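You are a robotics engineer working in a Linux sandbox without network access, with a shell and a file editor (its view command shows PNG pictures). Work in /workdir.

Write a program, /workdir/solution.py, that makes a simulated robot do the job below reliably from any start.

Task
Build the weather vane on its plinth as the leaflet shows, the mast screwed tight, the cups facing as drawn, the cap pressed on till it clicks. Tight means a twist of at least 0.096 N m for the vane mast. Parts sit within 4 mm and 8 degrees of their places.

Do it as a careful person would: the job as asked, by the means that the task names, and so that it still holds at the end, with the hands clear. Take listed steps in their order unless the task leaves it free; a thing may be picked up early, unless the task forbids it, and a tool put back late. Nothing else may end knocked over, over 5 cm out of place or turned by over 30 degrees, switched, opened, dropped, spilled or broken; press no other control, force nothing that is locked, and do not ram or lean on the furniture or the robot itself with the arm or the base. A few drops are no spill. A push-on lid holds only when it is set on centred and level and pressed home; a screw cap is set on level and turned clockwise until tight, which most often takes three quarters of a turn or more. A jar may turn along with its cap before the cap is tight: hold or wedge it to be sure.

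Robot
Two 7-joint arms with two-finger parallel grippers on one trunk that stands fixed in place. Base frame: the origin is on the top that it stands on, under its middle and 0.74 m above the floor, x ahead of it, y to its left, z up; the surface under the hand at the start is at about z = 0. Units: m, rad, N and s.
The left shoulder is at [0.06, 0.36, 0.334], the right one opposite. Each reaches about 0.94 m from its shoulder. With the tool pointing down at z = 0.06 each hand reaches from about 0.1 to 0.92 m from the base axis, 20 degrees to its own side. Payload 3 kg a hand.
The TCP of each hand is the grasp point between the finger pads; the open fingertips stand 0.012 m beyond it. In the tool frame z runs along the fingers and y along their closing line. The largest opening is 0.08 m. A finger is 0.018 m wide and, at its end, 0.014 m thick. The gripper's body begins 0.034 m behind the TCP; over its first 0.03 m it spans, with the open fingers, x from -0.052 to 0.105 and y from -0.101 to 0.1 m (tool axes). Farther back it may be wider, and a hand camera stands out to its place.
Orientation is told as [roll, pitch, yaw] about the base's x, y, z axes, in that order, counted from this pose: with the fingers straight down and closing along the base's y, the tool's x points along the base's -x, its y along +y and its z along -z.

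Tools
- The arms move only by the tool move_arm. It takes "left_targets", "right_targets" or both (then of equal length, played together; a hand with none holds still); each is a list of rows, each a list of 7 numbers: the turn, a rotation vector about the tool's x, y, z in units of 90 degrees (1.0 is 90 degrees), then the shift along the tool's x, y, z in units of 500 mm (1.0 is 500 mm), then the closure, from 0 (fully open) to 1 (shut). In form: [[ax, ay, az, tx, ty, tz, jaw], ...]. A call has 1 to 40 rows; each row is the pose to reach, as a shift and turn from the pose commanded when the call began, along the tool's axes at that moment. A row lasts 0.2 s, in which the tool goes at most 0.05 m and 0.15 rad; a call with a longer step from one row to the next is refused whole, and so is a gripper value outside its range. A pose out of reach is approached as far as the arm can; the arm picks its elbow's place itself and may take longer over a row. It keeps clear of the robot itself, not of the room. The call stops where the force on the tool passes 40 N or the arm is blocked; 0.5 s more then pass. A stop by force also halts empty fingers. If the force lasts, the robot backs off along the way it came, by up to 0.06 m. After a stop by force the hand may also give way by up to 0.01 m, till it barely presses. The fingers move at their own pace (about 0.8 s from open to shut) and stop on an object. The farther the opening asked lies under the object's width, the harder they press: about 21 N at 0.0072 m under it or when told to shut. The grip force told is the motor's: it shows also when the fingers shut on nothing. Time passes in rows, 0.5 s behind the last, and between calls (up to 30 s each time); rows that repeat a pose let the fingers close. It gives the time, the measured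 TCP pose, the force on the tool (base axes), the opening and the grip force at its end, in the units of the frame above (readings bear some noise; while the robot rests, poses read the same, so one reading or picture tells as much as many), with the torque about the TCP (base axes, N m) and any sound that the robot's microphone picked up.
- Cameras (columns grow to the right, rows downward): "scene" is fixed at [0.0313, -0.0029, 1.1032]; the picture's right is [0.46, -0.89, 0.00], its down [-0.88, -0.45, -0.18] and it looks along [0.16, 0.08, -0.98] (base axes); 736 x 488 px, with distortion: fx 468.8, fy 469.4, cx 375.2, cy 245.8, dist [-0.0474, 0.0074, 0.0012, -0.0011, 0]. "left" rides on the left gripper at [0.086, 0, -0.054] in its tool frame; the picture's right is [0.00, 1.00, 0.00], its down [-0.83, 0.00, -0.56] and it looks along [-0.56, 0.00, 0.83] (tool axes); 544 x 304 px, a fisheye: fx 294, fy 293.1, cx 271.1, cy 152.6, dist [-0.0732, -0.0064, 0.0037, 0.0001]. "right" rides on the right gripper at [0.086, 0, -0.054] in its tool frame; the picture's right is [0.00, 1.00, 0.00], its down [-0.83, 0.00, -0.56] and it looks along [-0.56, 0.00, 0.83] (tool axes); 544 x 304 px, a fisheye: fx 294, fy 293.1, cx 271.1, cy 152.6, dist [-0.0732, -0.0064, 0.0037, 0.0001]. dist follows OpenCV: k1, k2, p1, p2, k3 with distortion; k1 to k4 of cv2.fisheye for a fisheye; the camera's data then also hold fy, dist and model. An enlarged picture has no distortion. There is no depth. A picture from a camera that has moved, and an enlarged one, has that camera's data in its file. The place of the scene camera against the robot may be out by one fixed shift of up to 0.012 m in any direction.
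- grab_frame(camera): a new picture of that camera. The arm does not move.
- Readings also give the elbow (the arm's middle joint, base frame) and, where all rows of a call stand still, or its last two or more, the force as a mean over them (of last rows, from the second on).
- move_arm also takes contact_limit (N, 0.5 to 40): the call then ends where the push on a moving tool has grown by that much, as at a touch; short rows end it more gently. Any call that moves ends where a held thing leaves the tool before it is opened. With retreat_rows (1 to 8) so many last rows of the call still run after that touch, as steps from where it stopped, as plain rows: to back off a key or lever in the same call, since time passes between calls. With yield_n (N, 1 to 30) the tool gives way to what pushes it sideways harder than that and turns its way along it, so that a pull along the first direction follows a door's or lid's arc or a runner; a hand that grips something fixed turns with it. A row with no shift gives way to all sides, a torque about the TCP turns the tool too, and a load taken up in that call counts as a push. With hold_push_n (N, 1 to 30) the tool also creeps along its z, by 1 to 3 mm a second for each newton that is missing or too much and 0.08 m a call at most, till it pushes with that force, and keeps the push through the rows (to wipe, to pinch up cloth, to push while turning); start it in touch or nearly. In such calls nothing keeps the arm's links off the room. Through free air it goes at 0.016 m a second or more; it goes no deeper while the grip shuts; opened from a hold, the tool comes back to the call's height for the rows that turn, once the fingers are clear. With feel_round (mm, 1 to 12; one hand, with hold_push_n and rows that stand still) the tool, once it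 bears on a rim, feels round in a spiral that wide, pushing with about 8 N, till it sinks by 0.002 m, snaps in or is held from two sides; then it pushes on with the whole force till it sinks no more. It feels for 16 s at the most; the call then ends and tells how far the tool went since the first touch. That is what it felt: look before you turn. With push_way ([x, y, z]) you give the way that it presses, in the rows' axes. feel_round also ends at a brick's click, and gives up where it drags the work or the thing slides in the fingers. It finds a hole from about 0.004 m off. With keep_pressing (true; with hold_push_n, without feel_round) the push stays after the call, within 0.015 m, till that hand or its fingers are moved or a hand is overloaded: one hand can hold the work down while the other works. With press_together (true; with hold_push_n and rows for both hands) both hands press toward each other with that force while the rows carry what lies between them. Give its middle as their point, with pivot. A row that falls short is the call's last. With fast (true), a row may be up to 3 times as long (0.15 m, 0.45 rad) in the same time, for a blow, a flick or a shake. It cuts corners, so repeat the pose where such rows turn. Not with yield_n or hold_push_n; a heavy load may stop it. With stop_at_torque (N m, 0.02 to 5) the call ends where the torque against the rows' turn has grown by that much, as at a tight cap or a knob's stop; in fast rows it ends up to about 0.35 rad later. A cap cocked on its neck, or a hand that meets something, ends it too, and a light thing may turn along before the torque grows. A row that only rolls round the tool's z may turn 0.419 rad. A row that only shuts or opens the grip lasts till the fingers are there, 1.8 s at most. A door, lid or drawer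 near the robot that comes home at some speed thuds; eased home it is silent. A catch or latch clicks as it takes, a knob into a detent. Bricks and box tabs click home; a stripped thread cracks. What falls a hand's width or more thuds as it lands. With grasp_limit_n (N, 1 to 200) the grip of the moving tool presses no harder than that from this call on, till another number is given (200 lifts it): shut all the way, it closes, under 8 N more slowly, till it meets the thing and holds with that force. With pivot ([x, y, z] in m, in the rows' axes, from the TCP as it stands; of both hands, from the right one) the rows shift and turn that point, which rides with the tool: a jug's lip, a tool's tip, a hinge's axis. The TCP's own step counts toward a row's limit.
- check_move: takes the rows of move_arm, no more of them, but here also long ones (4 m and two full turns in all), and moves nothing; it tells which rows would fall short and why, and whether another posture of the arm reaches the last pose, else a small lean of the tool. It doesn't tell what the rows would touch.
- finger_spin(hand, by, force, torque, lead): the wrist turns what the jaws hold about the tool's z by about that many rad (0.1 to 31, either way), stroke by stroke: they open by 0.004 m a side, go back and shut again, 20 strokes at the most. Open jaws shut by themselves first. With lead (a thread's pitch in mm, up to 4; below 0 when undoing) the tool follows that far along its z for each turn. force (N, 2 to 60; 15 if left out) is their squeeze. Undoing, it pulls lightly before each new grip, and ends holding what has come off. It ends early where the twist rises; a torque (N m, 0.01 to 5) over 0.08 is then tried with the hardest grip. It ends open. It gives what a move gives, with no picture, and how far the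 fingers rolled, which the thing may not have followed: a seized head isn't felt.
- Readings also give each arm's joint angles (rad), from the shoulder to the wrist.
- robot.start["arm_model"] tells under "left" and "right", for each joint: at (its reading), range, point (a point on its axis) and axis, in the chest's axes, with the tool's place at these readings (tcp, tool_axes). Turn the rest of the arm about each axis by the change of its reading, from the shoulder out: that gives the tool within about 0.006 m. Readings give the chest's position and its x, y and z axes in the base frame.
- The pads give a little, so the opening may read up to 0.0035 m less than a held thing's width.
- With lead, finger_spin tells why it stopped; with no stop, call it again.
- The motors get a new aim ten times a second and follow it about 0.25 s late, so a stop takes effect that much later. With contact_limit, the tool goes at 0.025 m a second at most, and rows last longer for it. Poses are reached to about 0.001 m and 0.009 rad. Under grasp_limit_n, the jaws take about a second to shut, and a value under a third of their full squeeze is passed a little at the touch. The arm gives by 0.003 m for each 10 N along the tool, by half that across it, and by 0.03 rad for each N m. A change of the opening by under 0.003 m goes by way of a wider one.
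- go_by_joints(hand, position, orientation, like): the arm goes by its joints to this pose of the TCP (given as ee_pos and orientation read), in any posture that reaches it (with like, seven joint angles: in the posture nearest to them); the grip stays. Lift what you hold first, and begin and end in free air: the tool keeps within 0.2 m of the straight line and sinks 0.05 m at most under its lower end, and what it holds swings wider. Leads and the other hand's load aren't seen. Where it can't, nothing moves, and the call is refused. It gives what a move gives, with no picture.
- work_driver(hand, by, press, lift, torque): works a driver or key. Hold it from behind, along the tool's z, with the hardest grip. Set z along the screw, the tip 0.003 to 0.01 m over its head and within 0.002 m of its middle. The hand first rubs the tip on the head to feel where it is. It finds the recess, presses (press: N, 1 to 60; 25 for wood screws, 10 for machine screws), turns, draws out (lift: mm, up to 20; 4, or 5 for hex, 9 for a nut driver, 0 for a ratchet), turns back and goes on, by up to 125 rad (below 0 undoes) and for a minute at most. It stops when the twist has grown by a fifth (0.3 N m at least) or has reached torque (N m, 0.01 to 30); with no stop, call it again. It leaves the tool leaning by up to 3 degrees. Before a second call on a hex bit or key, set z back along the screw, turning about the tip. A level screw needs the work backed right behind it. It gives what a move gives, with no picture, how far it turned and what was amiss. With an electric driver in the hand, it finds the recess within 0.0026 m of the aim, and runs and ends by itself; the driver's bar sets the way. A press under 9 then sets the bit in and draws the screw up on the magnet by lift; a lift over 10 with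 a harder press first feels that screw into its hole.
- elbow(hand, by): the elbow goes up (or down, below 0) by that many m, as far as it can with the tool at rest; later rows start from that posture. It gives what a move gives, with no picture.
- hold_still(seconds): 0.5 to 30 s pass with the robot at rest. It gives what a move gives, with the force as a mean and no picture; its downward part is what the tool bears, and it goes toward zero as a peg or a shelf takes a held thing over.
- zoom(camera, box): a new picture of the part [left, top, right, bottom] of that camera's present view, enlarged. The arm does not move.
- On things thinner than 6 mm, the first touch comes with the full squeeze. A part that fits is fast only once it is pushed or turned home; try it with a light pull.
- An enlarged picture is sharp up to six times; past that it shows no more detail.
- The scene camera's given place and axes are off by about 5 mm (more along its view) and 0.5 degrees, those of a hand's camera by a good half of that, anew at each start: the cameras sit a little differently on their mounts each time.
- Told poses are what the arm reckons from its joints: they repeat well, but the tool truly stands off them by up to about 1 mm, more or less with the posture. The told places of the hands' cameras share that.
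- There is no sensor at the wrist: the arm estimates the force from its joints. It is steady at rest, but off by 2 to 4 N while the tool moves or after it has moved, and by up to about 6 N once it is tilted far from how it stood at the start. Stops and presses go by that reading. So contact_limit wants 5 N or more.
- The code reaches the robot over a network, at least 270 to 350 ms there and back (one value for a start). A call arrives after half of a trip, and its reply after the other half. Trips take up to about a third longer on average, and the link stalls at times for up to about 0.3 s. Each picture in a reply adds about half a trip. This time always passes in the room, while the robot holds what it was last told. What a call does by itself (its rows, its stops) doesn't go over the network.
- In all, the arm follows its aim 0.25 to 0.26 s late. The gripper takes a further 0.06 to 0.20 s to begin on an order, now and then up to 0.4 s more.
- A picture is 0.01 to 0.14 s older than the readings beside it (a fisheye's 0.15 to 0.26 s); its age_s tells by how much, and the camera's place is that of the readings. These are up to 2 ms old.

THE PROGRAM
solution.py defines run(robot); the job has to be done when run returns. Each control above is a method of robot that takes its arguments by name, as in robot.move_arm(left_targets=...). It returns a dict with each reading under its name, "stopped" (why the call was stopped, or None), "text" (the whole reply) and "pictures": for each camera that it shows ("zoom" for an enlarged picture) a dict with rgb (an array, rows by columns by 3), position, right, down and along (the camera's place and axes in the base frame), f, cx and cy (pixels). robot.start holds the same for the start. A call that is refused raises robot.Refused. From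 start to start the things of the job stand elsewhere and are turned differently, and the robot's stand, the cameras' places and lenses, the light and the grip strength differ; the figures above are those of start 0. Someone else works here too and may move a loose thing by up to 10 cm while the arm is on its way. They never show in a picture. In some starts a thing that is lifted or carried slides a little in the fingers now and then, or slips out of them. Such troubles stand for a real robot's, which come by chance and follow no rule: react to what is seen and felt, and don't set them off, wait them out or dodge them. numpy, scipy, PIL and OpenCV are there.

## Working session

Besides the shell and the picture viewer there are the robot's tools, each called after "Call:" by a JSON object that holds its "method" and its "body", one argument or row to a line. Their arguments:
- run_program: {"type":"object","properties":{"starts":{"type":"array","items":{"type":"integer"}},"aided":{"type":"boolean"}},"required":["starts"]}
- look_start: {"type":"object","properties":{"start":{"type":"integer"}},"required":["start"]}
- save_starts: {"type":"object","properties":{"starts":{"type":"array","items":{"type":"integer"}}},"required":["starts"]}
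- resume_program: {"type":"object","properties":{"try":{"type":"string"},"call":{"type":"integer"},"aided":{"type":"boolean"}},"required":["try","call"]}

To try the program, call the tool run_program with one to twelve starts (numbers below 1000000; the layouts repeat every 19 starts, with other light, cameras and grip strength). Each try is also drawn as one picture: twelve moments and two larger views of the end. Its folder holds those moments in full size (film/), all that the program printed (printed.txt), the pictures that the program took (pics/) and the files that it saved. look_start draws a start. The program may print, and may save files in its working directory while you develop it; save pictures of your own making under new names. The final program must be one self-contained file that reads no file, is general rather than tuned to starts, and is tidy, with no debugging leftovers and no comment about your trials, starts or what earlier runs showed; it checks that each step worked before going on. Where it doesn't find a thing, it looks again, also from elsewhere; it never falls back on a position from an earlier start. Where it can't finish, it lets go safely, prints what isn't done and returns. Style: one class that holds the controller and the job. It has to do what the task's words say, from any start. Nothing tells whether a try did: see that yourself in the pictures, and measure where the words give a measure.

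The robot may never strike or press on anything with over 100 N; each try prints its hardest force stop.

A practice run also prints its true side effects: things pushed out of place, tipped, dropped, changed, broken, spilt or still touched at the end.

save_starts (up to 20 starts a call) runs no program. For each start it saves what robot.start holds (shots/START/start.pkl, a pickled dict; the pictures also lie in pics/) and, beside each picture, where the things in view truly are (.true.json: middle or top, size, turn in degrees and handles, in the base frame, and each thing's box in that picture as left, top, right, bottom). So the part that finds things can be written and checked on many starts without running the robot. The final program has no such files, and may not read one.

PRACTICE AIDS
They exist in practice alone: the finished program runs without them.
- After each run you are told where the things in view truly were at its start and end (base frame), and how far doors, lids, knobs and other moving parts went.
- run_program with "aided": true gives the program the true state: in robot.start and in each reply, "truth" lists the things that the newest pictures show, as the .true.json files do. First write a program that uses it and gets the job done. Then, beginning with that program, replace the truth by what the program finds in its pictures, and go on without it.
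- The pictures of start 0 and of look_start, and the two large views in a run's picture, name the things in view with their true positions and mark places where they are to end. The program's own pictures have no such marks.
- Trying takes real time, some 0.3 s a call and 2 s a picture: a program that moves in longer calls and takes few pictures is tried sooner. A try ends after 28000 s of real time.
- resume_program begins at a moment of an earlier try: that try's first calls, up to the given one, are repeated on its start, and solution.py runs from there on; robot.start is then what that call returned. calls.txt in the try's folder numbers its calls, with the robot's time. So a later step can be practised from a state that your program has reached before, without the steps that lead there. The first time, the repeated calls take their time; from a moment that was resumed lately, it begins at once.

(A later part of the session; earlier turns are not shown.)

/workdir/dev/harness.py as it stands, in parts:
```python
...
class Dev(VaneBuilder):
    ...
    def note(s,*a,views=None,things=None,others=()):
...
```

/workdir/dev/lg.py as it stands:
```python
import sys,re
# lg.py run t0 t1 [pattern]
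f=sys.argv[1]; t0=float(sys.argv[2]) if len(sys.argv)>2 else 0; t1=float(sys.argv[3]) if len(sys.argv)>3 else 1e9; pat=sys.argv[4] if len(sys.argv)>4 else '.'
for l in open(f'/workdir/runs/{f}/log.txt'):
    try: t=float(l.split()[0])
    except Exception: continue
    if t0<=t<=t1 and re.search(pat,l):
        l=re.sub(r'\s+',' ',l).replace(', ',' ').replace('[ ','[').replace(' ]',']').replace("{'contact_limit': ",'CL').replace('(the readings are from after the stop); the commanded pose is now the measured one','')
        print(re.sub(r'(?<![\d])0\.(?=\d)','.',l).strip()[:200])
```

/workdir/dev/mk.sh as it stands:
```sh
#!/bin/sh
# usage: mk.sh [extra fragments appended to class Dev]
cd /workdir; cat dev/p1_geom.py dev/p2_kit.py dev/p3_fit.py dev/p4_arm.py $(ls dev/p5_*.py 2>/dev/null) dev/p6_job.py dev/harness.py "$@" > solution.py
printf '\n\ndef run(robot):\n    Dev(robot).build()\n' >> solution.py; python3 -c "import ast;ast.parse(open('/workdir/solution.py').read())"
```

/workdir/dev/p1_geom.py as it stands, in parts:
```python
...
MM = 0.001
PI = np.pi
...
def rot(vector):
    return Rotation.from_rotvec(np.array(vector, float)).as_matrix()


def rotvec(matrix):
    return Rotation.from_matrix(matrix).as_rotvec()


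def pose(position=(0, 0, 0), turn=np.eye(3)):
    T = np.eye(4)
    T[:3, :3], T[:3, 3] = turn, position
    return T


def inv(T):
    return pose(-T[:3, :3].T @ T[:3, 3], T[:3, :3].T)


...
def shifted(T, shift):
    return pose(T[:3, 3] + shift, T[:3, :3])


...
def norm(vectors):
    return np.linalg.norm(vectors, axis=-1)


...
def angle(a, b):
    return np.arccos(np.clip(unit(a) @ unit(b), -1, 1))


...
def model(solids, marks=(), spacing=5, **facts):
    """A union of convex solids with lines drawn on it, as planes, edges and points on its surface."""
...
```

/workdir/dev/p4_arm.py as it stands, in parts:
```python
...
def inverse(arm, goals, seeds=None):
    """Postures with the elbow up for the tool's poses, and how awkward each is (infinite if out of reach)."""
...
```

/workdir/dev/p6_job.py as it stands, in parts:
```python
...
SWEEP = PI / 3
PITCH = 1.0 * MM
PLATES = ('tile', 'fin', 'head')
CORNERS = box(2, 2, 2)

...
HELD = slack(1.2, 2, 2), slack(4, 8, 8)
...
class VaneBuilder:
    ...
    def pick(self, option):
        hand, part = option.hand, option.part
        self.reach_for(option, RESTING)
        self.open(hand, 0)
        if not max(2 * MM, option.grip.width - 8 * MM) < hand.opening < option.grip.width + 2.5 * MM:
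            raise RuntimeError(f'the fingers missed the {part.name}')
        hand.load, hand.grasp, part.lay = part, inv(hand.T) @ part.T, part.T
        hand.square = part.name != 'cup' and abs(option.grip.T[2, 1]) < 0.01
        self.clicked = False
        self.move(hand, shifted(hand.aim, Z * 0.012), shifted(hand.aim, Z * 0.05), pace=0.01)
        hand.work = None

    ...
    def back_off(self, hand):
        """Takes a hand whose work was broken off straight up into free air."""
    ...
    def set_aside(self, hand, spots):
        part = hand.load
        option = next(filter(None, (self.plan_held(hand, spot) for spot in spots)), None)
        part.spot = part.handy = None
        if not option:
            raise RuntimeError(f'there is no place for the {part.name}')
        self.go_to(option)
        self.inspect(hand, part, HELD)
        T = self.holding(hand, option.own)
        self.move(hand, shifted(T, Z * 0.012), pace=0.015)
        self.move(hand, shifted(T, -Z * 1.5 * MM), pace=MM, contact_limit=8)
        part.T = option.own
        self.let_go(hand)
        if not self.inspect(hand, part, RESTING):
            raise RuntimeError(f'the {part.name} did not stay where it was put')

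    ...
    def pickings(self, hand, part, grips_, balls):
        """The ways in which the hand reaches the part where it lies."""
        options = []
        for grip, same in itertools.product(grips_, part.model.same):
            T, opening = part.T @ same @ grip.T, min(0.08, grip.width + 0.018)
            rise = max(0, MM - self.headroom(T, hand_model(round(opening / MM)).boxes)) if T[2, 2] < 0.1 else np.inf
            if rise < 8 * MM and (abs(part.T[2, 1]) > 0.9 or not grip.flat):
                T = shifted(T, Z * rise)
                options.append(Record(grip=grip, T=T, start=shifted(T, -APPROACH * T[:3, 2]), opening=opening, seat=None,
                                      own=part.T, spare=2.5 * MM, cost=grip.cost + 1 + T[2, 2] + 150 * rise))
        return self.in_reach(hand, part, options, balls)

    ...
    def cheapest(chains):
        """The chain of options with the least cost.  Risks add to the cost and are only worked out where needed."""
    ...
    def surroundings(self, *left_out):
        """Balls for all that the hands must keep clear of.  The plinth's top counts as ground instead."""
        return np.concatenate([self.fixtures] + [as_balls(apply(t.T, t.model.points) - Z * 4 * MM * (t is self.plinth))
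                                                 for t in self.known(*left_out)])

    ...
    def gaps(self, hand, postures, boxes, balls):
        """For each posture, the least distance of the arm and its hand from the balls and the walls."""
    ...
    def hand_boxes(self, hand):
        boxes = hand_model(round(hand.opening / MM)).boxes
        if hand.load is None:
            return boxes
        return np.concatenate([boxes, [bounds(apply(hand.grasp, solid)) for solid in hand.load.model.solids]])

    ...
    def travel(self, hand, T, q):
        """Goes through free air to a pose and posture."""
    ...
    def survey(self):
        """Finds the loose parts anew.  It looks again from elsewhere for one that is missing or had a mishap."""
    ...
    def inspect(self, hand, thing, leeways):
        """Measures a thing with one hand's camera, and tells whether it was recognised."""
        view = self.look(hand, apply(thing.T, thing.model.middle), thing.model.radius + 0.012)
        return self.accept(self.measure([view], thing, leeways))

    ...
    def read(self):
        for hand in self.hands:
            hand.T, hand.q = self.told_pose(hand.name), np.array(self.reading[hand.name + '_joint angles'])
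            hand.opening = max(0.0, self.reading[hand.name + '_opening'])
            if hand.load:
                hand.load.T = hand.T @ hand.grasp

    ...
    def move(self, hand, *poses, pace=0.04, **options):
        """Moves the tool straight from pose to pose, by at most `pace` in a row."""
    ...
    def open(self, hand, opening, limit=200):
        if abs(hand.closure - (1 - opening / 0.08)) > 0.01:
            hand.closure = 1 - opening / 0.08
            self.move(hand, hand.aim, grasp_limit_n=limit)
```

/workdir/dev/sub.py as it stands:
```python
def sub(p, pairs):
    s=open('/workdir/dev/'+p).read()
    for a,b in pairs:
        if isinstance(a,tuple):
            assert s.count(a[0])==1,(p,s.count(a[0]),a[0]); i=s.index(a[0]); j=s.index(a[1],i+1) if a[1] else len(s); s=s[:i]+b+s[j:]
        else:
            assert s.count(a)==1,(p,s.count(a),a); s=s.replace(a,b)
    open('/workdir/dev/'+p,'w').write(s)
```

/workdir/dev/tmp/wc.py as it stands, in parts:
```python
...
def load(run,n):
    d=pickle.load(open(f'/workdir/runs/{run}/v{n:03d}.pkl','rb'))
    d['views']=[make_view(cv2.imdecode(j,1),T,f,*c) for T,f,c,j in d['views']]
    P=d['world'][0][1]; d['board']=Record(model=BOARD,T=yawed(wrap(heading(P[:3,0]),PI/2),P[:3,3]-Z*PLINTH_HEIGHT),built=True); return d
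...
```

```bash
cd /workdir; grep -E "CLOSER" runs/018_start*/log.txt | sed 's#runs/018_##; s#/log.txt##' | cut -c1-190 | head -20; python3 dev/lg.py 018_start27 0 2000 'option .*(fin|head|cup)|M (fin|head) rest|TROUBLE|  S .*(fin|head)|INJECT' | cut -c1-150 | awk '!s[substr($0,8)]++' | tail -n 48
```

```text
start22:  74.4 #002    CLOSER white cup [ 217.5 -406.1   48.1] y80.0 t0.1 moved 1 score 0.95 n1 cpu2 | err [ 0.5 -0.1  1.1] true y80 t0
start22:  83.2 #003    CLOSER white bead [470.1  70.1  27. ] y0.3 t0.1 moved 1 score 0.80 n1 cpu2 | err [0.1 0.1 1. ] true y-90 t0
start22: 667.7 #047    CLOSER red tile [306.3 264.9  22.3] y11.2 t89.9 moved 1 score 0.64 n44 cpu7 | err [ 0.3 -0.1  0.3] true y-169 t90
start22:1061.6 #091    CLOSER red head [297.6 415.9  21.3] y139.4 t90.2 moved 21 score 0.78 n5 cpu3 | err [-0.4 -0.1  0.3] true y139 t90
start27:  83.7 #002    CLOSER red head [360.4 173.3  41.1] y-89.6 t0.2 moved 1 score 0.99 n1 cpu2 | err [0.4 0.3 0.1] true y-90 t0
start27:  91.5 #003    CLOSER white bead [470.8  70.1  27. ] y-0.3 t0.1 moved 1 score 0.77 n1 cpu2 | err [0.8 0.1 1. ] true y-90 t0
start27: 102.0 #004    CLOSER black spacer [470.8   5.1  40.2] y0.9 t0.0 moved 1 score 0.71 n1 cpu2 | err [0.8 0.1 0.2] true y-90 t0
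start27: 112.6 #005    CLOSER black cap [470.5 -64.3  28.7] y0.6 t0.0 moved 1 score 0.69 n14 cpu4 | err [0.5 0.7 0.7] true y-90 t0
start27: 218.6 #010    CLOSER red tile [257.1 117.2  22.3] y111.2 t89.9 moved 3 score 0.44 n216 cpu14 | err [3.1 0.2 0.3] true y-69 t90
start27: 366.9 #024    CLOSER red cup [ 311.7 -357.9   35.9] y92.5 t89.9 moved 2 score 0.89 n1 cpu2 | err [ 0.7 -0.9  0.9] true y-213 t90
start27:1379.4 #106    CLOSER red tile [394.1 365.5  21.9] y-72.8 t90.0 moved 1 score 0.64 n24 cpu5 | err [ 0.1  0.5 -0.1] true y107 t90
start27:1649.2 #142    CLOSER blue fin [398.6 215.2  21.3] y166.4 t90.2 moved 1 score 0.88 n1 cpu2 | err [0.6 0.2 0.3] true y166 t90
start27:1721.5 #145    CLOSER blue fin [393.9 212.7  22.2] y166.4 t90.2 moved 1 score 0.88 n1 cpu2 | err [0.9 0.7 1.2] true y166 t90
start27:1805.5 #151    CLOSER white cup [392.2 323.5  36.5] y28.0 t89.7 moved 1 score 0.66 n796 cpu29 | err [-0.8  0.5  1.5] true y3 t90
start29:  85.4 #002    CLOSER red head [360.2 173.   40.7] y-89.9 t0.2 moved 0 score 1.00 n1 cpu2 | err [ 0.2  0.  -0.3] true y-90 t0
start29:  92.7 #003    CLOSER green tile [245.1 215.2  43.7] y179.9 t0.0 moved 2 score 0.75 n1 cpu2 | err [ 0.1  0.2 -0.3] true y0 t0
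start29: 100.6 #004    CLOSER yellow tile [244.9 165.   44. ] y0.1 t0.4 moved 1 score 0.78 n1 cpu2 | err [-0.1  0.  -0. ] true y0 t0
start29: 112.8 #005    CLOSER white bead [470.3  70.1  26.1] y-0.3 t0.1 moved 1 score 0.74 n1 cpu2 | err [0.3 0.1 0.1] true y-90 t0
start29: 226.3 #010    CLOSER red tile [309.9 120.   21.6] y-92.1 t90.0 moved 2 score 0.50 n52 cpu7 | err [ 0.9  0.  -0.4] true y-92 t90
start29: 700.1 #051    CLOSER black cap [343.8 256.1  28.7] y-19.3 t0.2 moved 2 score 0.56 n106 cpu9 | err [0.8 1.1 0.7] true y10 t0
254.6 option white cup left to board w32 tilt20 cost.5 drop0 at [340. 268. 70.]
295.7 option red cup right to None w36 tilt30 cost.6 drop0 at [205. -120. 57.]
309.7 option red cup right to board w35 tilt30 cost1.2 drop0 at [284. -339. 56.]
322.3 !! TROUBLE the cup did not stay where it was put
342.2 S blue fin [433.7 119.2 22.3] y114.6 t89.9 | err [.7 .2 1.3] true y114 t90
342.2 S red head [263.3 360. 40.3] y-92.5 t.2 | err [.3 -0. .3] true y-93 t0
366.9 option red cup right to None w36 tilt30 cost1.4 drop0 at [318. -362. 35.]
384.6 option red cup right to board w38 tilt60 cost1.8 drop0 at [286. -315. 55.]
769.3 !! TROUBLE no part of it can be reached
799.1 S blue fin [433.6 118.8 21.8] y114.5 t89.9 | err [.6 -.2 .8] true y114 t90
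799.1 S red head [263.2 359.9 40.4] y-92.5 t.3 | err [.2 -.1 .4] true y-93 t0
799.1 option white cup left to None w36 tilt24 cost1.6 drop0 at [214. -269. 59.]
822.8 option white cup left to board w34 tilt25 cost1.2 drop0 at [411. -368. 56.]
863.4 S blue fin [434.3 118.6 20.5] y114.4 t89.9 | err [1.3 -.4 -.5] true y114 t90
863.4 S red head [263.3 359.8 40.5] y-92.5 t.4 | err [.3 -.2 .5] true y-93 t0
1316.0 !! TROUBLE stopped in row 1 (left hand): the force on the tool passed its limit at 40 N
1352.4 S blue fin [434.7 118.6 20.3] y114.5 t89.9 | err [1.7 -.4 -.7] true y114 t90
1352.4 S red head [263.2 359.6 40.6] y-92.3 t.5 | err [.2 -.4 .6] true y-93 t0
1557.0 option blue fin left to None w47 tilt0 cost2.0 drop0 at [444. 117. 32.]
1568.7 #136 M fin rest m.99 [433.5 119. 22.1] y114.6 t89.7 d2.2/0 | err [.5 -0. 1.1] true y114 t90
1579.1 option blue fin left to board w46 tilt0 cost.7 drop0 at [436. 355. 32.]
1592.2 #139 M fin rest m.96 [434.8 345.4 22.4] y-162.1 t90.0 d.6/0 | err [-.2 -.6 1.4] true y-162 t90
1592.2 option blue fin left to None w47 tilt35 cost2.3 drop0 at [438. 354. 36.]
1600.7 #140 M fin rest m.86 [435.1 346.7 21.7] y-162.2 t90.0 d1.5/0 | err [.1 .7 .7] true y-162 t90
1609.1 !! TROUBLE the fingers missed the fin
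1629.0 S blue fin [399.2 214.6 20.6] y166.9 t89.9 | err [1.2 -.4 -.4] true y166 t90
1629.0 S red head [263.4 359.8 40.7] y-92.5 t.5 | err [.4 -.2 .7] true y-93 t0
1649.2 option blue fin left to None w47 tilt45 cost3.5 drop0 at [407. 223. 35.]
1668.7 #143 M fin rest m.89 [398.7 215.2 22.1] y166.3 t90.2 d.8/0 | err [.7 .2 1.1] true y166 t90
1679.1 !! TROUBLE the fin slipped out of the fingers
1695.8 S blue fin [394.2 212.2 22.] y166.8 t90.1 | err [1.2 .2 1.] true y166 t90
1695.8 S red head [263.2 360. 40.8] y-92.3 t.6 | err [.2 -0. .8] true y-93 t0
1721.5 option white cup right to None w36 tilt14 cost.9 drop0 at [332. 272. 58.]
1741.9 option white cup right to board w35 tilt15 cost1.1 drop0 at [428. 325. 56.]
1754.2 !! TROUBLE the cup did not stay where it was put
1780.2 S blue fin [394.3 212. 21.7] y166.7 t90.2 | err [1.3 0. .7] true y166 t90
1780.2 S red head [263.5 360.1 40.9] y-92.4 t.6 | err [.5 .1 .9] true y-93 t0
1805.5 option white cup left to None w36 tilt15 cost1.6 drop0 at [386. 323. 34.]
1846.2 option white cup left to board w36 tilt15 cost1.1 drop0 at [439. 343. 34.]
1856.7 option blue fin left to None w47 tilt35 cost5.6 drop0 at [401. 218. 41.]
1861.2 #156 M fin rest m.98 [394.3 212.3 22.1] y166.1 t90.1 d.4/1 | err [1.3 .3 1.1] true y166 t90
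1892.7 S blue fin [284.5 97.2 21.8] y177.8 t90.0 | err [.5 .2 .8] true y178 t90
1892.7 S red head [263.3 359.5 41.] y-92.4 t.7 | err [.3 -.5 1.] true y-93 t0
1892.7 !! TROUBLE no part of it can be reached
1911.3 S blue fin [284.5 97.6 22.3] y177.9 t90.0 | err [.5 .6 1.3] true y178 t90
1911.3 S red head [263. 359.8 41.1] y-92.3 t.7 | err [-0. -.2 1.1] true y-93 t0
1922.5 S blue fin [285.2 97.3 21.6] y177.8 t90.0 | err [1.2 .3 .6] true y178 t90
1922.5 S red head [264.1 359.9 41.1] y-92.4 t.7 | err [1.1 -.1 1.1] true y-93 t0
```

```bash
cd /workdir && python3 dev/lg.py 018_start27 1285 1322 '.' | cut -c1-210 | tail -n 16; echo; python3 dev/lg.py 018_start27 309 323 'move|M ' | cut -c1-150;  python3 dev/lg.py 018_start27 1741 1755 'move|M ' | cut -c1-150; echo;  python3 dev/lg.py 018_start27 1600 1610 'move|M ' | cut -c1-150; python3 dev/lg.py 018_start27 1668 1680 'move|M ' | cut -c1-150; python3 dev/lg.py 018_start27 1861 1876 'move|M ' | cut -c1-150
```

```text
1299.6 493 move l [.3924 .368 .0314] [.0 .004 -.222] F [-1.4 -.1 -1.1] op .0582 .1 CL7} stopped in row 11 (left hand): the force on the tool changed by as much as was asked; the commanded pose now lie
1300.6 494 move l [.3924 .3679 .0314] [.0 .004 -.222] F [-1.7 -.2 -1.3] op .0582 .1
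1302.3 495 move l [.3924 .3679 .0314] [.0 .004 -.222] F [-1.1 -1.0 -.4] op .0389 26.1
1304.3 496 move l [.392 .368 .0817] [.0 .004 -.222] F [-.4 2.0 -.9] op .0389 25.8
1304.3 == advance tile call 496 load ['tile' None]
1304.3 #103 M tile held m1.00 [404.1 365.3 73.2] y77.3 t89.7 d.2/0 | err [.1 .3 1.2] true y-103 t90
1304.3 option red tile left to board w39 tilt0 cost1.8 drop0 at [406. 369. 32.]
1309.5 498 go_b l [.4064 .3685 .0776] [-.002 -.002 -2.843] F [-.9 2.1 -2.4] op .0389 25.5 dq .16
1309.5 #104 M tile held m1.00 [394.5 364.8 69.2] y-72.9 t90.1 d.1/0 | err [.5 -.2 1.2] true y107 t90
1311.4 500 move l [.4059 .369 .0441] [-.002 -.002 -2.842] F [-.9 1.9 .4] op .0389 25.6
1315.0 501 move l [.4066 .369 .0315] [.0 -.002 -2.842] F [-1.3 .3 2.1] op .0389 26.3 CL8}
1316.0 502 move l [.4066 .3689 .0317] [-.003 .0 -2.842] F [-.8 .2 -1.8] op .0475 .1 stopped in row 1 (left hand): the force on the tool passed its limit at 40 N
1316.0 !! TROUBLE stopped in row 1 (left hand): the force on the tool passed its limit at 40 N
1316.0 == advance tile call 502 load [None None] unsure
1318.0 503 move l [.4062 .3681 .0767] [-.003 .0 -2.842] F [-.5 1.2 -1.4] op .0504 .0
1319.4 504 move l [.4064 .3681 .0767] [-.003 .0 -2.842] F [-.5 .5 -1.4] op .08 .1

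309.7 123 move r [.204 -.1199 .1076] [-.002 .531 2.23] F [1.1 -.9 -3.1] op .0355 26.3
309.7 #020 M cup held m.99 [208.8 -126.1 98.2] y-52.5 t.4 d.7/0 | err [-.2 -.1 2.2] true y-52 t0
313.4 #021 M cup held m.97 [276.8 -334.8 91.9] y147.4 t.0 d.1/0 | err [-.2 .2 1.9] true y-213 t0
315.3 127 move r [.2833 -.3393 .068] [-.002 .529 -.575] F [-.2 -.7 .4] op .0355 26.6
318.9 128 move r [.2844 -.3397 .0562] [-.002 .531 -.574] F [-1.1 -1.0 6.6] op .0347 26.3 CL8}
320.5 129 move r [.2844 -.3397 .0562] [-.002 .529 -.574] F [-.3 -.8 .7] op .0477 .0
322.3 130 move r [.3089 -.3555 .1071] [-.002 .525 -.574] F [-1.9 .0 -1.7] op .0477 .1
322.3 #022 M cup rest m.11 [277.2 -335. 46.7] y147.2 t.0 d.0/0
1741.9 734 move r [.3308 .2711 .1086] [.005 .264 2.166] F [.9 -.3 -1.5] op .0351 26.4
1741.9 #147 M cup held m.95 [334.7 265.1 99.2] y-55.8 t.5 d.2/0 | err [-.3 .1 3.2] true y-56 t0
1745.0 #148 M cup held m.94 [434.8 325.7 91.5] y2.7 t.2 d.0/0 | err [.8 .7 3.5] true y3 t0
1746.9 738 move r [.4273 .3253 .0684] [.004 .255 -3.096] F [1.1 -.1 -1.3] op .0351 25.6
1750.8 739 move r [.4279 .3259 .0592] [.004 .256 -3.098] F [1.9 -1.3 -.3] op .0351 26.0 CL8} stopped in row 14 (right hand): the force on the tool cha
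1752.5 740 move r [.4272 .3251 .0592] [.002 .256 -3.098] F [2.2 .0 -2.0] op .047 .2
1754.2 741 move r [.4121 .3249 .1171] [.002 .256 -3.096] F [1.2 -.1 -2.7] op .047 .0
1754.2 #149 M cup rest m.05 [434.7 325.6 46.7] y2.8 t.0 d.0/0

1600.7 #140 M fin rest m.86 [435.1 346.7 21.7] y-162.2 t90.0 d1.5/0 | err [.1 .7 .7] true y-162 t90
1603.6 666 move l [.4382 .3554 .0386] [.001 -.611 -1.712] F [-.9 .9 -.3] op .0645 .0
1606.6 667 move l [.4382 .3554 .0342] [.0 -.611 -1.712] F [-.4 .5 .6] op .0647 .1 CL7} stopped in row 11 (left hand): the force on the tool changed by
1607.6 668 move l [.4382 .3554 .0342] [.001 -.611 -1.712] F [-.3 .5 1.1] op .0647 .0
1609.1 669 move l [.4372 .3555 .0345] [.001 -.611 -1.712] F [.4 1.2 -.8] op .0 20.1
1668.7 #143 M fin rest m.89 [398.7 215.2 22.1] y166.3 t90.2 d.8/0 | err [.7 .2 1.1] true y166 t90
1671.6 698 move l [.4068 .2231 .0384] [.0 .79 .88] F [-1.9 2.3 .3] op .0649 .0
1674.5 699 move l [.4074 .2233 .034] [.0 .79 .88] F [-1.4 1.5 .1] op .0649 .1 CL7} stopped in row 11 (left hand): the force on the tool changed by as 
1675.5 700 move l [.4073 .2232 .034] [.0 .79 .88] F [-1.3 1.6 -.3] op .0649 .0
1677.4 701 move l [.4078 .2244 .0344] [.003 .787 .878] F [-1.6 3.7 -.5] op .0447 25.8
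1679.1 702 move l [.4064 .2227 .0568] [.003 .785 .885] F [-2.1 .7 -.8] op .0 20.4 stopped in row 5 (left hand): the held thing left the tool; the comm
1861.2 #156 M fin rest m.98 [394.3 212.3 22.1] y166.1 t90.1 d.4/1 | err [1.3 .3 1.1] true y166 t90
1864.1 787 move l [.4013 .2181 .0453] [.0 -.613 -2.262] F [-1.6 .6 -1.2] op .0645 .0
1867.5 788 move l [.4013 .2182 .0363] [.0 -.613 -2.262] F [-2.2 1.2 .1] op .0645 .0 CL7}
1868.5 789 move l [.4014 .2182 .0364] [.0 -.613 -2.262] F [-2.5 1.3 .3] op .0645 .0
1870.3 790 move l [.4015 .2186 .0368] [.001 -.611 -2.264] F [-1.7 1.1 2.5] op .0454 25.7
1872.9 791 move l [.4008 .2186 .0868] [.001 -.611 -2.264] F [-1.2 3.2 -.9] op .0 18.3 stopped in row 6 (left hand): the held thing left the tool; the 
1874.5 792 move l [.4008 .2186 .0867] [.001 -.611 -2.262] F [-1.6 3.0 -1.0] op .0647 .1
1875.5 793 move l [.4008 .2188 .0905] [.001 -.611 -2.264] F [-1.5 3.0 .2] op .0647 .1
```

```bash
cd /workdir && python3 - <<'EOF'
exec(open('/workdir/dev/sub.py').read())
sub('p6_job.py',[
("        self.move(hand, shifted(T, -Z * 1.5 * MM), pace=MM, contact_limit=8)\n",
 "        self.move(hand, shifted(T, -Z * 1.5 * MM), pace=MM, contact_limit=8)\n"
 "        self.move(hand, shifted(hand.T, Z * 0.8 * MM))  # a part that is let go under load tips over\n"),
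("            if rise < 8 * MM and (abs(part.T[2, 1]) > 0.9 or not grip.flat):\n",
 "            if (rise < 3 * MM and abs(part.T[2, 1]) > 0.9) if grip.flat else rise < 8 * MM:\n"),
("        self.open(hand, 0)\n        if not max(2 * MM","        self.open(hand, 0, limit=SQUEEZE[0] if option.grip.flat else 200)\n        if not max(2 * MM"),
("PITCH = 1.0 * MM\n","PITCH = 1.0 * MM\nSQUEEZE = [200]\n")])
EOF
cat > dev/edge.py <<'EOF'
    # ---- edge grip trials (practice only)
    def build(s):
        s.step_name='mast'; s.survey(); rnd=np.random.default_rng(int(abs(s.robot.start['left_ee_pos'][0])*1e4))
        yc=s.board.T[1,3]; h=s.hands[0]; fin,head=s.steps[4]
        p=fin if rnd.random()<2 and FIN(s) else head
        def spot(x,y):
            R=rot(Z*rnd.uniform(-PI,PI))@rot(X*PI/2*np.sign(p.T[2,1] or 1)); T=pose(np.array([x,yc+y,s.floor+0.002])-R@p.model.middle,R)
            return Record(base=s.board,local=inv(s.board.T)@T,entry=0.02)
        gs=[g for g in p.model.grips if g.cost<1 and g.width<0.01]
        o=s.cheapest([[o] for o in s.pickings(h,p,gs,s.surroundings(p))])[0]; s.pick(o)
        for k in range(30):
            R=rot(Z*rnd.uniform(-PI,PI))@rot(X*0.7); T=pose(np.array([0.32,yc+0.25,0.085])-R@p.model.middle,R)@inv(h.grasp); q,c=inverse(h.arm,T)
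            if c[0]<3 and s.gaps(h,q,s.hand_boxes(h),s.surroundings(p))[0]>0.01: break
        s.travel(h,T,q[0]); h.load=None; s.open(h,0.05); s.move(h,shifted(h.aim,Z*0.08)); p.T=None; s.unsure=True
        import random
        while s.reading['clock']<1000:
            try:
                for x in s.hands: s.back_off(x)
                if s.unsure: s.survey()
                if p.T is None or abs(p.T[2,1])<0.9: print('not flat'); break
                SQUEEZE[0]=[6,12,200][rnd.integers(3)]; balls=s.surroundings(p)
                os_=[o for x in s.hands for o in s.pickings(x,p,[g for g in p.model.grips if g.flat],balls)]
                for o in os_: o.cost=rnd.random()*3+(10 if o.T[2,2]<-0.97 else 0)
                o=s.cheapest([[o] for o in os_])
                if not o: print('unreachable'); break
                o=o[0]; x=o.hand; tag=f"{p.name} w{o.grip.width/MM:.0f} tilt{np.degrees(angle(o.T[:3,2],-Z)):.0f} F{SQUEEZE[0]}"
                try:
                    s.pick(o); g=x.grasp; op=x.opening; ok=s.inspect(x,p,HELD); d1=np.degrees(norm(rotvec((inv(g)@x.grasp)[:3,:3])))
                    A=x.aim; s.move(x,shifted(A,Z*0.06)@pose(turn=rot(Z*0.4)),A); ok=s.inspect(x,p,HELD); d2=np.degrees(norm(rotvec((inv(g)@x.grasp)[:3,:3])))
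                    print(tag,f'held op{op/MM:.1f} turn {d1:.0f} {d2:.0f}',ok); s.note('## EDGE',tag,'held',d1,d2)
                    s.set_aside(x,(spot(rnd.uniform(0.3,0.31),rnd.uniform(0.235,0.255)) for _ in range(25)))
                except RuntimeError as e:
                    print(tag,str(e)[:40]); s.note('## EDGE',tag,e); s.unsure=True
                    if x.load: s.back_off(x); x.load=None; s.open(x,0.08)
            except (RuntimeError,s.robot.Refused) as e: print('other',str(e)[:50]); s.unsure=True
def FIN(s): return int(abs(s.robot.start['left_ee_pos'][0])*1e4)%3!=0
EOF
sh dev/mk.sh dev/edge.py; python3 - <<'EOF'
import pickle
print([(n,int(abs(pickle.load(open(f'/workdir/shots/{n}/start.pkl','rb'))['left_ee_pos'][0])*1e4)%3!=0) for n in range(19)])
EOF
```

```text
[(0, True), (1, False), (2, True), (3, True), (4, True), (5, False), (6, False), (7, True), (8, True), (9, False), (10, True), (11, False), (12, True), (13, True), (14, True), (15, True), (16, True), (17, False), (18, False)]
```

```bash
cd /workdir && ls dev && cat dev/edge.py && cat dev/mk.sh && wc -l dev/p*.py
```

```text
bak
bench.py
dims.py
e1.py
e2.py
e3.py
e4.py
e5.py
e6.py
edge.py
fake.py
flat.py
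harness.py
inj.py
kin.py
lg.py
lm.py
mk.sh
model.py
mont.py
p1_geom.py
p2_kit.py
p3_fit.py
p4_arm.py
p5_find.py
p6_job.py
reach.py
scat.py
st.py
sub.py
tmp
x1.py
xlib.py
    # ---- edge grip trials (practice only)
    def build(s):
        s.step_name='mast'; s.survey(); rnd=np.random.default_rng(int(abs(s.robot.start['left_ee_pos'][0])*1e4))
        yc=s.board.T[1,3]; h=s.hands[0]; fin,head=s.steps[4]
        p=fin if rnd.random()<2 and FIN(s) else head
        def spot(x,y):
            R=rot(Z*rnd.uniform(-PI,PI))@rot(X*PI/2*np.sign(p.T[2,1] or 1)); T=pose(np.array([x,yc+y,s.floor+0.002])-R@p.model.middle,R)
            return Record(base=s.board,local=inv(s.board.T)@T,entry=0.02)
        gs=[g for g in p.model.grips if g.cost<1 and g.width<0.01]
        o=s.cheapest([[o] for o in s.pickings(h,p,gs,s.surroundings(p))])[0]; s.pick(o)
        for k in range(30):
            R=rot(Z*rnd.uniform(-PI,PI))@rot(X*0.7); T=pose(np.array([0.32,yc+0.25,0.085])-R@p.model.middle,R)@inv(h.grasp); q,c=inverse(h.arm,T)
            if c[0]<3 and s.gaps(h,q,s.hand_boxes(h),s.surroundings(p))[0]>0.01: break
        s.travel(h,T,q[0]); h.load=None; s.open(h,0.05); s.move(h,shifted(h.aim,Z*0.08)); p.T=None; s.unsure=True
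        import random
        while s.reading['clock']<1000:
            try:
                for x in s.hands: s.back_off(x)
                if s.unsure: s.survey()
                if p.T is None or abs(p.T[2,1])<0.9: print('not flat'); break
                SQUEEZE[0]=[6,12,200][rnd.integers(3)]; balls=s.surroundings(p)
                os_=[o for x in s.hands for o in s.pickings(x,p,[g for g in p.model.grips if g.flat],balls)]
                for o in os_: o.cost=rnd.random()*3+(10 if o.T[2,2]<-0.97 else 0)
                o=s.cheapest([[o] for o in os_])
                if not o: print('unreachable'); break
                o=o[0]; x=o.hand; tag=f"{p.name} w{o.grip.width/MM:.0f} tilt{np.degrees(angle(o.T[:3,2],-Z)):.0f} F{SQUEEZE[0]}"
                try:
                    s.pick(o); g=x.grasp; op=x.opening; ok=s.inspect(x,p,HELD); d1=np.degrees(norm(rotvec((inv(g)@x.grasp)[:3,:3])))
                    A=x.aim; s.move(x,shifted(A,Z*0.06)@pose(turn=rot(Z*0.4)),A); ok=s.inspect(x,p,HELD); d2=np.degrees(norm(rotvec((inv(g)@x.grasp)[:3,:3])))
                    print(tag,f'held op{op/MM:.1f} turn {d1:.0f} {d2:.0f}',ok); s.note('## EDGE',tag,'held',d1,d2)
                    s.set_aside(x,(spot(rnd.uniform(0.3,0.31),rnd.uniform(0.235,0.255)) for _ in range(25)))
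                except RuntimeError as e:
                    print(tag,str(e)[:40]); s.note('## EDGE',tag,e); s.unsure=True
                    if x.load: s.back_off(x); x.load=None; s.open(x,0.08)
            except (RuntimeError,s.robot.Refused) as e: print('other',str(e)[:50]); s.unsure=True
def FIN(s): return int(abs(s.robot.start['left_ee_pos'][0])*1e4)%3!=0
#!/bin/sh
# usage: mk.sh [extra fragments appended to class Dev]
cd /workdir; cat dev/p1_geom.py dev/p2_kit.py dev/p3_fit.py dev/p4_arm.py $(ls dev/p5_*.py 2>/dev/null) dev/p6_job.py dev/harness.py "$@" > solution.py
printf '\n\ndef run(robot):\n    Dev(robot).build()\n' >> solution.py; python3 -c "import ast;ast.parse(open('/workdir/solution.py').read())"
  173 dev/p1_geom.py
  163 dev/p2_kit.py
  157 dev/p3_fit.py
   81 dev/p4_arm.py
  182 dev/p5_find.py
 1049 dev/p6_job.py
 1805 total
```

Call:
{"method": "run_program", "body": {
  "starts": [0,2,1],
  "aided": true
}}

```text
start 0: the program ran to its end; ended at 187 s after 68 calls; force stops 0; side effects: none; picture: runs/019_start0/film.png
truly, at the start (base frame, m): north tile middle [0.245, 0.365, 0.044], turned 0.0 degrees; east tile middle [0.245, 0.265, 0.044], turned 0.0 degrees; south tile middle [0.245, 0.415, 0.044], turned 0.0 degrees; west tile middle [0.245, 0.315, 0.044], turned 0.0 degrees; bearing bead middle [0.47, 0.17, 0.026], turned -90.0 degrees; arrow shaft middle [0.455, 0.355, 0.029], turned -90.0 degrees; arrow head middle [0.36, 0.273, 0.041], turned -90.0 degrees; tail fin middle [0.36, 0.415, 0.044], turned -90.0 degrees; spacer tube middle [0.47, 0.105, 0.04], turned -90.0 degrees; rotor cross middle [0.405, -0.195, 0.03], turned -45.0 degrees; wind cup middle [0.198, 0.03, 0.047], turned 19.0 degrees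; wind cup middle [0.196, 0.189, 0.047], turned -122.0 degrees; wind cup middle [0.204, -0.217, 0.047], turned 107.0 degrees; wind cup middle [0.245, -0.275, 0.048], turned -90.0 degrees; vane mast middle [0.47, -0.04, 0.115], turned -90.0 degrees; spindle cap middle [0.47, 0.035, 0.028], turned -90.0 degrees
truly, at the end (base frame, m): north tile middle [0.245, 0.365, 0.044], turned 0.0 degrees; east tile middle [0.245, 0.265, 0.044], turned 0.0 degrees; south tile middle [0.245, 0.415, 0.044], turned 0.0 degrees; west tile middle [0.245, 0.315, 0.044], turned 0.0 degrees; bearing bead middle [0.47, 0.17, 0.026], turned -90.0 degrees; arrow shaft middle [0.455, 0.355, 0.029], turned -90.0 degrees; arrow head middle [0.36, 0.273, 0.041], turned -90.0 degrees; tail fin middle [0.316, 0.343, 0.041], turned 131.0 degrees; spacer tube middle [0.47, 0.105, 0.04], turned -90.0 degrees; rotor cross middle [0.405, -0.195, 0.03], turned -45.0 degrees; wind cup middle [0.198, 0.03, 0.047], turned 19.0 degrees; wind cup middle [0.196, 0.189, 0.047], turned -122.0 degrees; wind cup middle [0.204, -0.217, 0.047], turned 107.0 degrees; wind cup middle [0.245, -0.275, 0.048], turned -90.0 degrees; vane mast middle [0.47, -0.04, 0.115], turned -90.0 degrees; spindle cap middle [0.47, 0.035, 0.028], turned -90.0 degrees
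not flat

start 2: the program ran to its end; ended at 432 s after 137 calls; force stops 0; side effects: none; picture: runs/019_start2/film.png
truly, at the start (base frame, m): north tile middle [0.245, 0.315, 0.044], turned 0.0 degrees; east tile middle [0.245, 0.215, 0.044], turned 0.0 degrees; south tile middle [0.245, 0.365, 0.044], turned 0.0 degrees; west tile middle [0.245, 0.265, 0.044], turned 0.0 degrees; bearing bead middle [0.47, 0.12, 0.026], turned -90.0 degrees; arrow shaft middle [0.455, 0.305, 0.029], turned -90.0 degrees; arrow head middle [0.36, 0.223, 0.041], turned -90.0 degrees; tail fin middle [0.36, 0.365, 0.044], turned -90.0 degrees; spacer tube middle [0.47, 0.055, 0.04], turned -90.0 degrees; rotor cross middle [0.405, -0.245, 0.03], turned -45.0 degrees; wind cup middle [0.216, -0.284, 0.047], turned 38.0 degrees; wind cup middle [0.201, 0.005, 0.047], turned 158.0 degrees; wind cup middle [0.28, 0.155, 0.047], turned -54.0 degrees; wind cup middle [0.232, -0.36, 0.047], turned 88.0 degrees; vane mast middle [0.47, -0.09, 0.115], turned -90.0 degrees; spindle cap middle [0.47, -0.015, 0.028], turned -90.0 degrees
truly, at the end (base frame, m): north tile middle [0.245, 0.315, 0.044], turned 0.0 degrees; east tile middle [0.245, 0.215, 0.044], turned 0.0 degrees; south tile middle [0.245, 0.365, 0.044], turned 0.0 degrees; west tile middle [0.245, 0.265, 0.044], turned 0.0 degrees; bearing bead middle [0.47, 0.12, 0.026], turned -90.0 degrees; arrow shaft middle [0.455, 0.305, 0.029], turned -90.0 degrees; arrow head middle [0.36, 0.223, 0.041], turned -91.0 degrees; tail fin middle [0.29, 0.269, 0.021], turned -89.0 degrees; spacer tube middle [0.47, 0.055, 0.04], turned -90.0 degrees; rotor cross middle [0.405, -0.245, 0.03], turned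 -45.0 degrees; wind cup middle [0.216, -0.284, 0.047], turned 38.0 degrees; wind cup middle [0.201, 0.005, 0.047], turned 158.0 degrees; wind cup middle [0.28, 0.155, 0.047], turned -54.0 degrees; wind cup middle [0.232, -0.36, 0.047], turned 88.0 degrees; vane mast middle [0.47, -0.09, 0.115], turned -90.0 degrees; spindle cap middle [0.47, -0.015, 0.028], turned -90.0 degrees
fin w47 tilt0 F6 held op47.0 turn 0 0 True
fin w47 tilt20 F6 the fingers missed the fin
unreachable

start 1: the program ran to its end; ended at 169 s after 65 calls; force stops 0; side effects: none; picture: runs/019_start1/film.png
truly, at the start (base frame, m): north tile middle [0.245, 0.165, 0.044], turned 0.0 degrees; east tile middle [0.245, 0.065, 0.044], turned 0.0 degrees; south tile middle [0.245, 0.215, 0.044], turned 0.0 degrees; west tile middle [0.245, 0.115, 0.044], turned 0.0 degrees; bearing bead middle [0.47, -0.03, 0.026], turned -90.0 degrees; arrow shaft middle [0.455, 0.155, 0.029], turned -90.0 degrees; arrow head middle [0.36, 0.073, 0.041], turned -90.0 degrees; tail fin middle [0.36, 0.215, 0.044], turned -90.0 degrees; spacer tube middle [0.47, -0.095, 0.04], turned -90.0 degrees; rotor cross middle [0.405, -0.395, 0.03], turned -45.0 degrees; wind cup middle [0.307, -0.207, 0.047], turned -7.0 degrees; wind cup middle [0.207, -0.313, 0.047], turned 176.0 degrees; wind cup middle [0.396, -0.246, 0.047], turned 154.0 degrees; wind cup middle [0.195, -0.479, 0.047], turned -62.0 degrees; vane mast middle [0.47, -0.24, 0.115], turned -90.0 degrees; spindle cap middle [0.47, -0.165, 0.028], turned -90.0 degrees
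truly, at the end (base frame, m): north tile middle [0.244, 0.165, 0.044], turned 1.0 degrees; east tile middle [0.245, 0.065, 0.044], turned 0.0 degrees; south tile middle [0.245, 0.215, 0.044], turned 0.0 degrees; west tile middle [0.245, 0.115, 0.044], turned 0.0 degrees; bearing bead middle [0.47, -0.03, 0.026], turned -90.0 degrees; arrow shaft middle [0.455, 0.155, 0.029], turned -90.0 degrees; arrow head middle [0.271, 0.149, 0.021], turned 116.0 degrees; tail fin middle [0.36, 0.215, 0.044], turned -90.0 degrees; spacer tube middle [0.47, -0.095, 0.04], turned -90.0 degrees; rotor cross middle [0.405, -0.395, 0.03], turned -45.0 degrees; wind cup middle [0.307, -0.207, 0.047], turned -7.0 degrees; wind cup middle [0.207, -0.313, 0.047], turned 176.0 degrees; wind cup middle [0.396, -0.246, 0.047], turned 154.0 degrees; wind cup middle [0.195, -0.479, 0.047], turned -62.0 degrees; vane mast middle [0.47, -0.24, 0.115], turned -90.0 degrees; spindle cap middle [0.47, -0.165, 0.028], turned -90.0 degrees
unreachable
```

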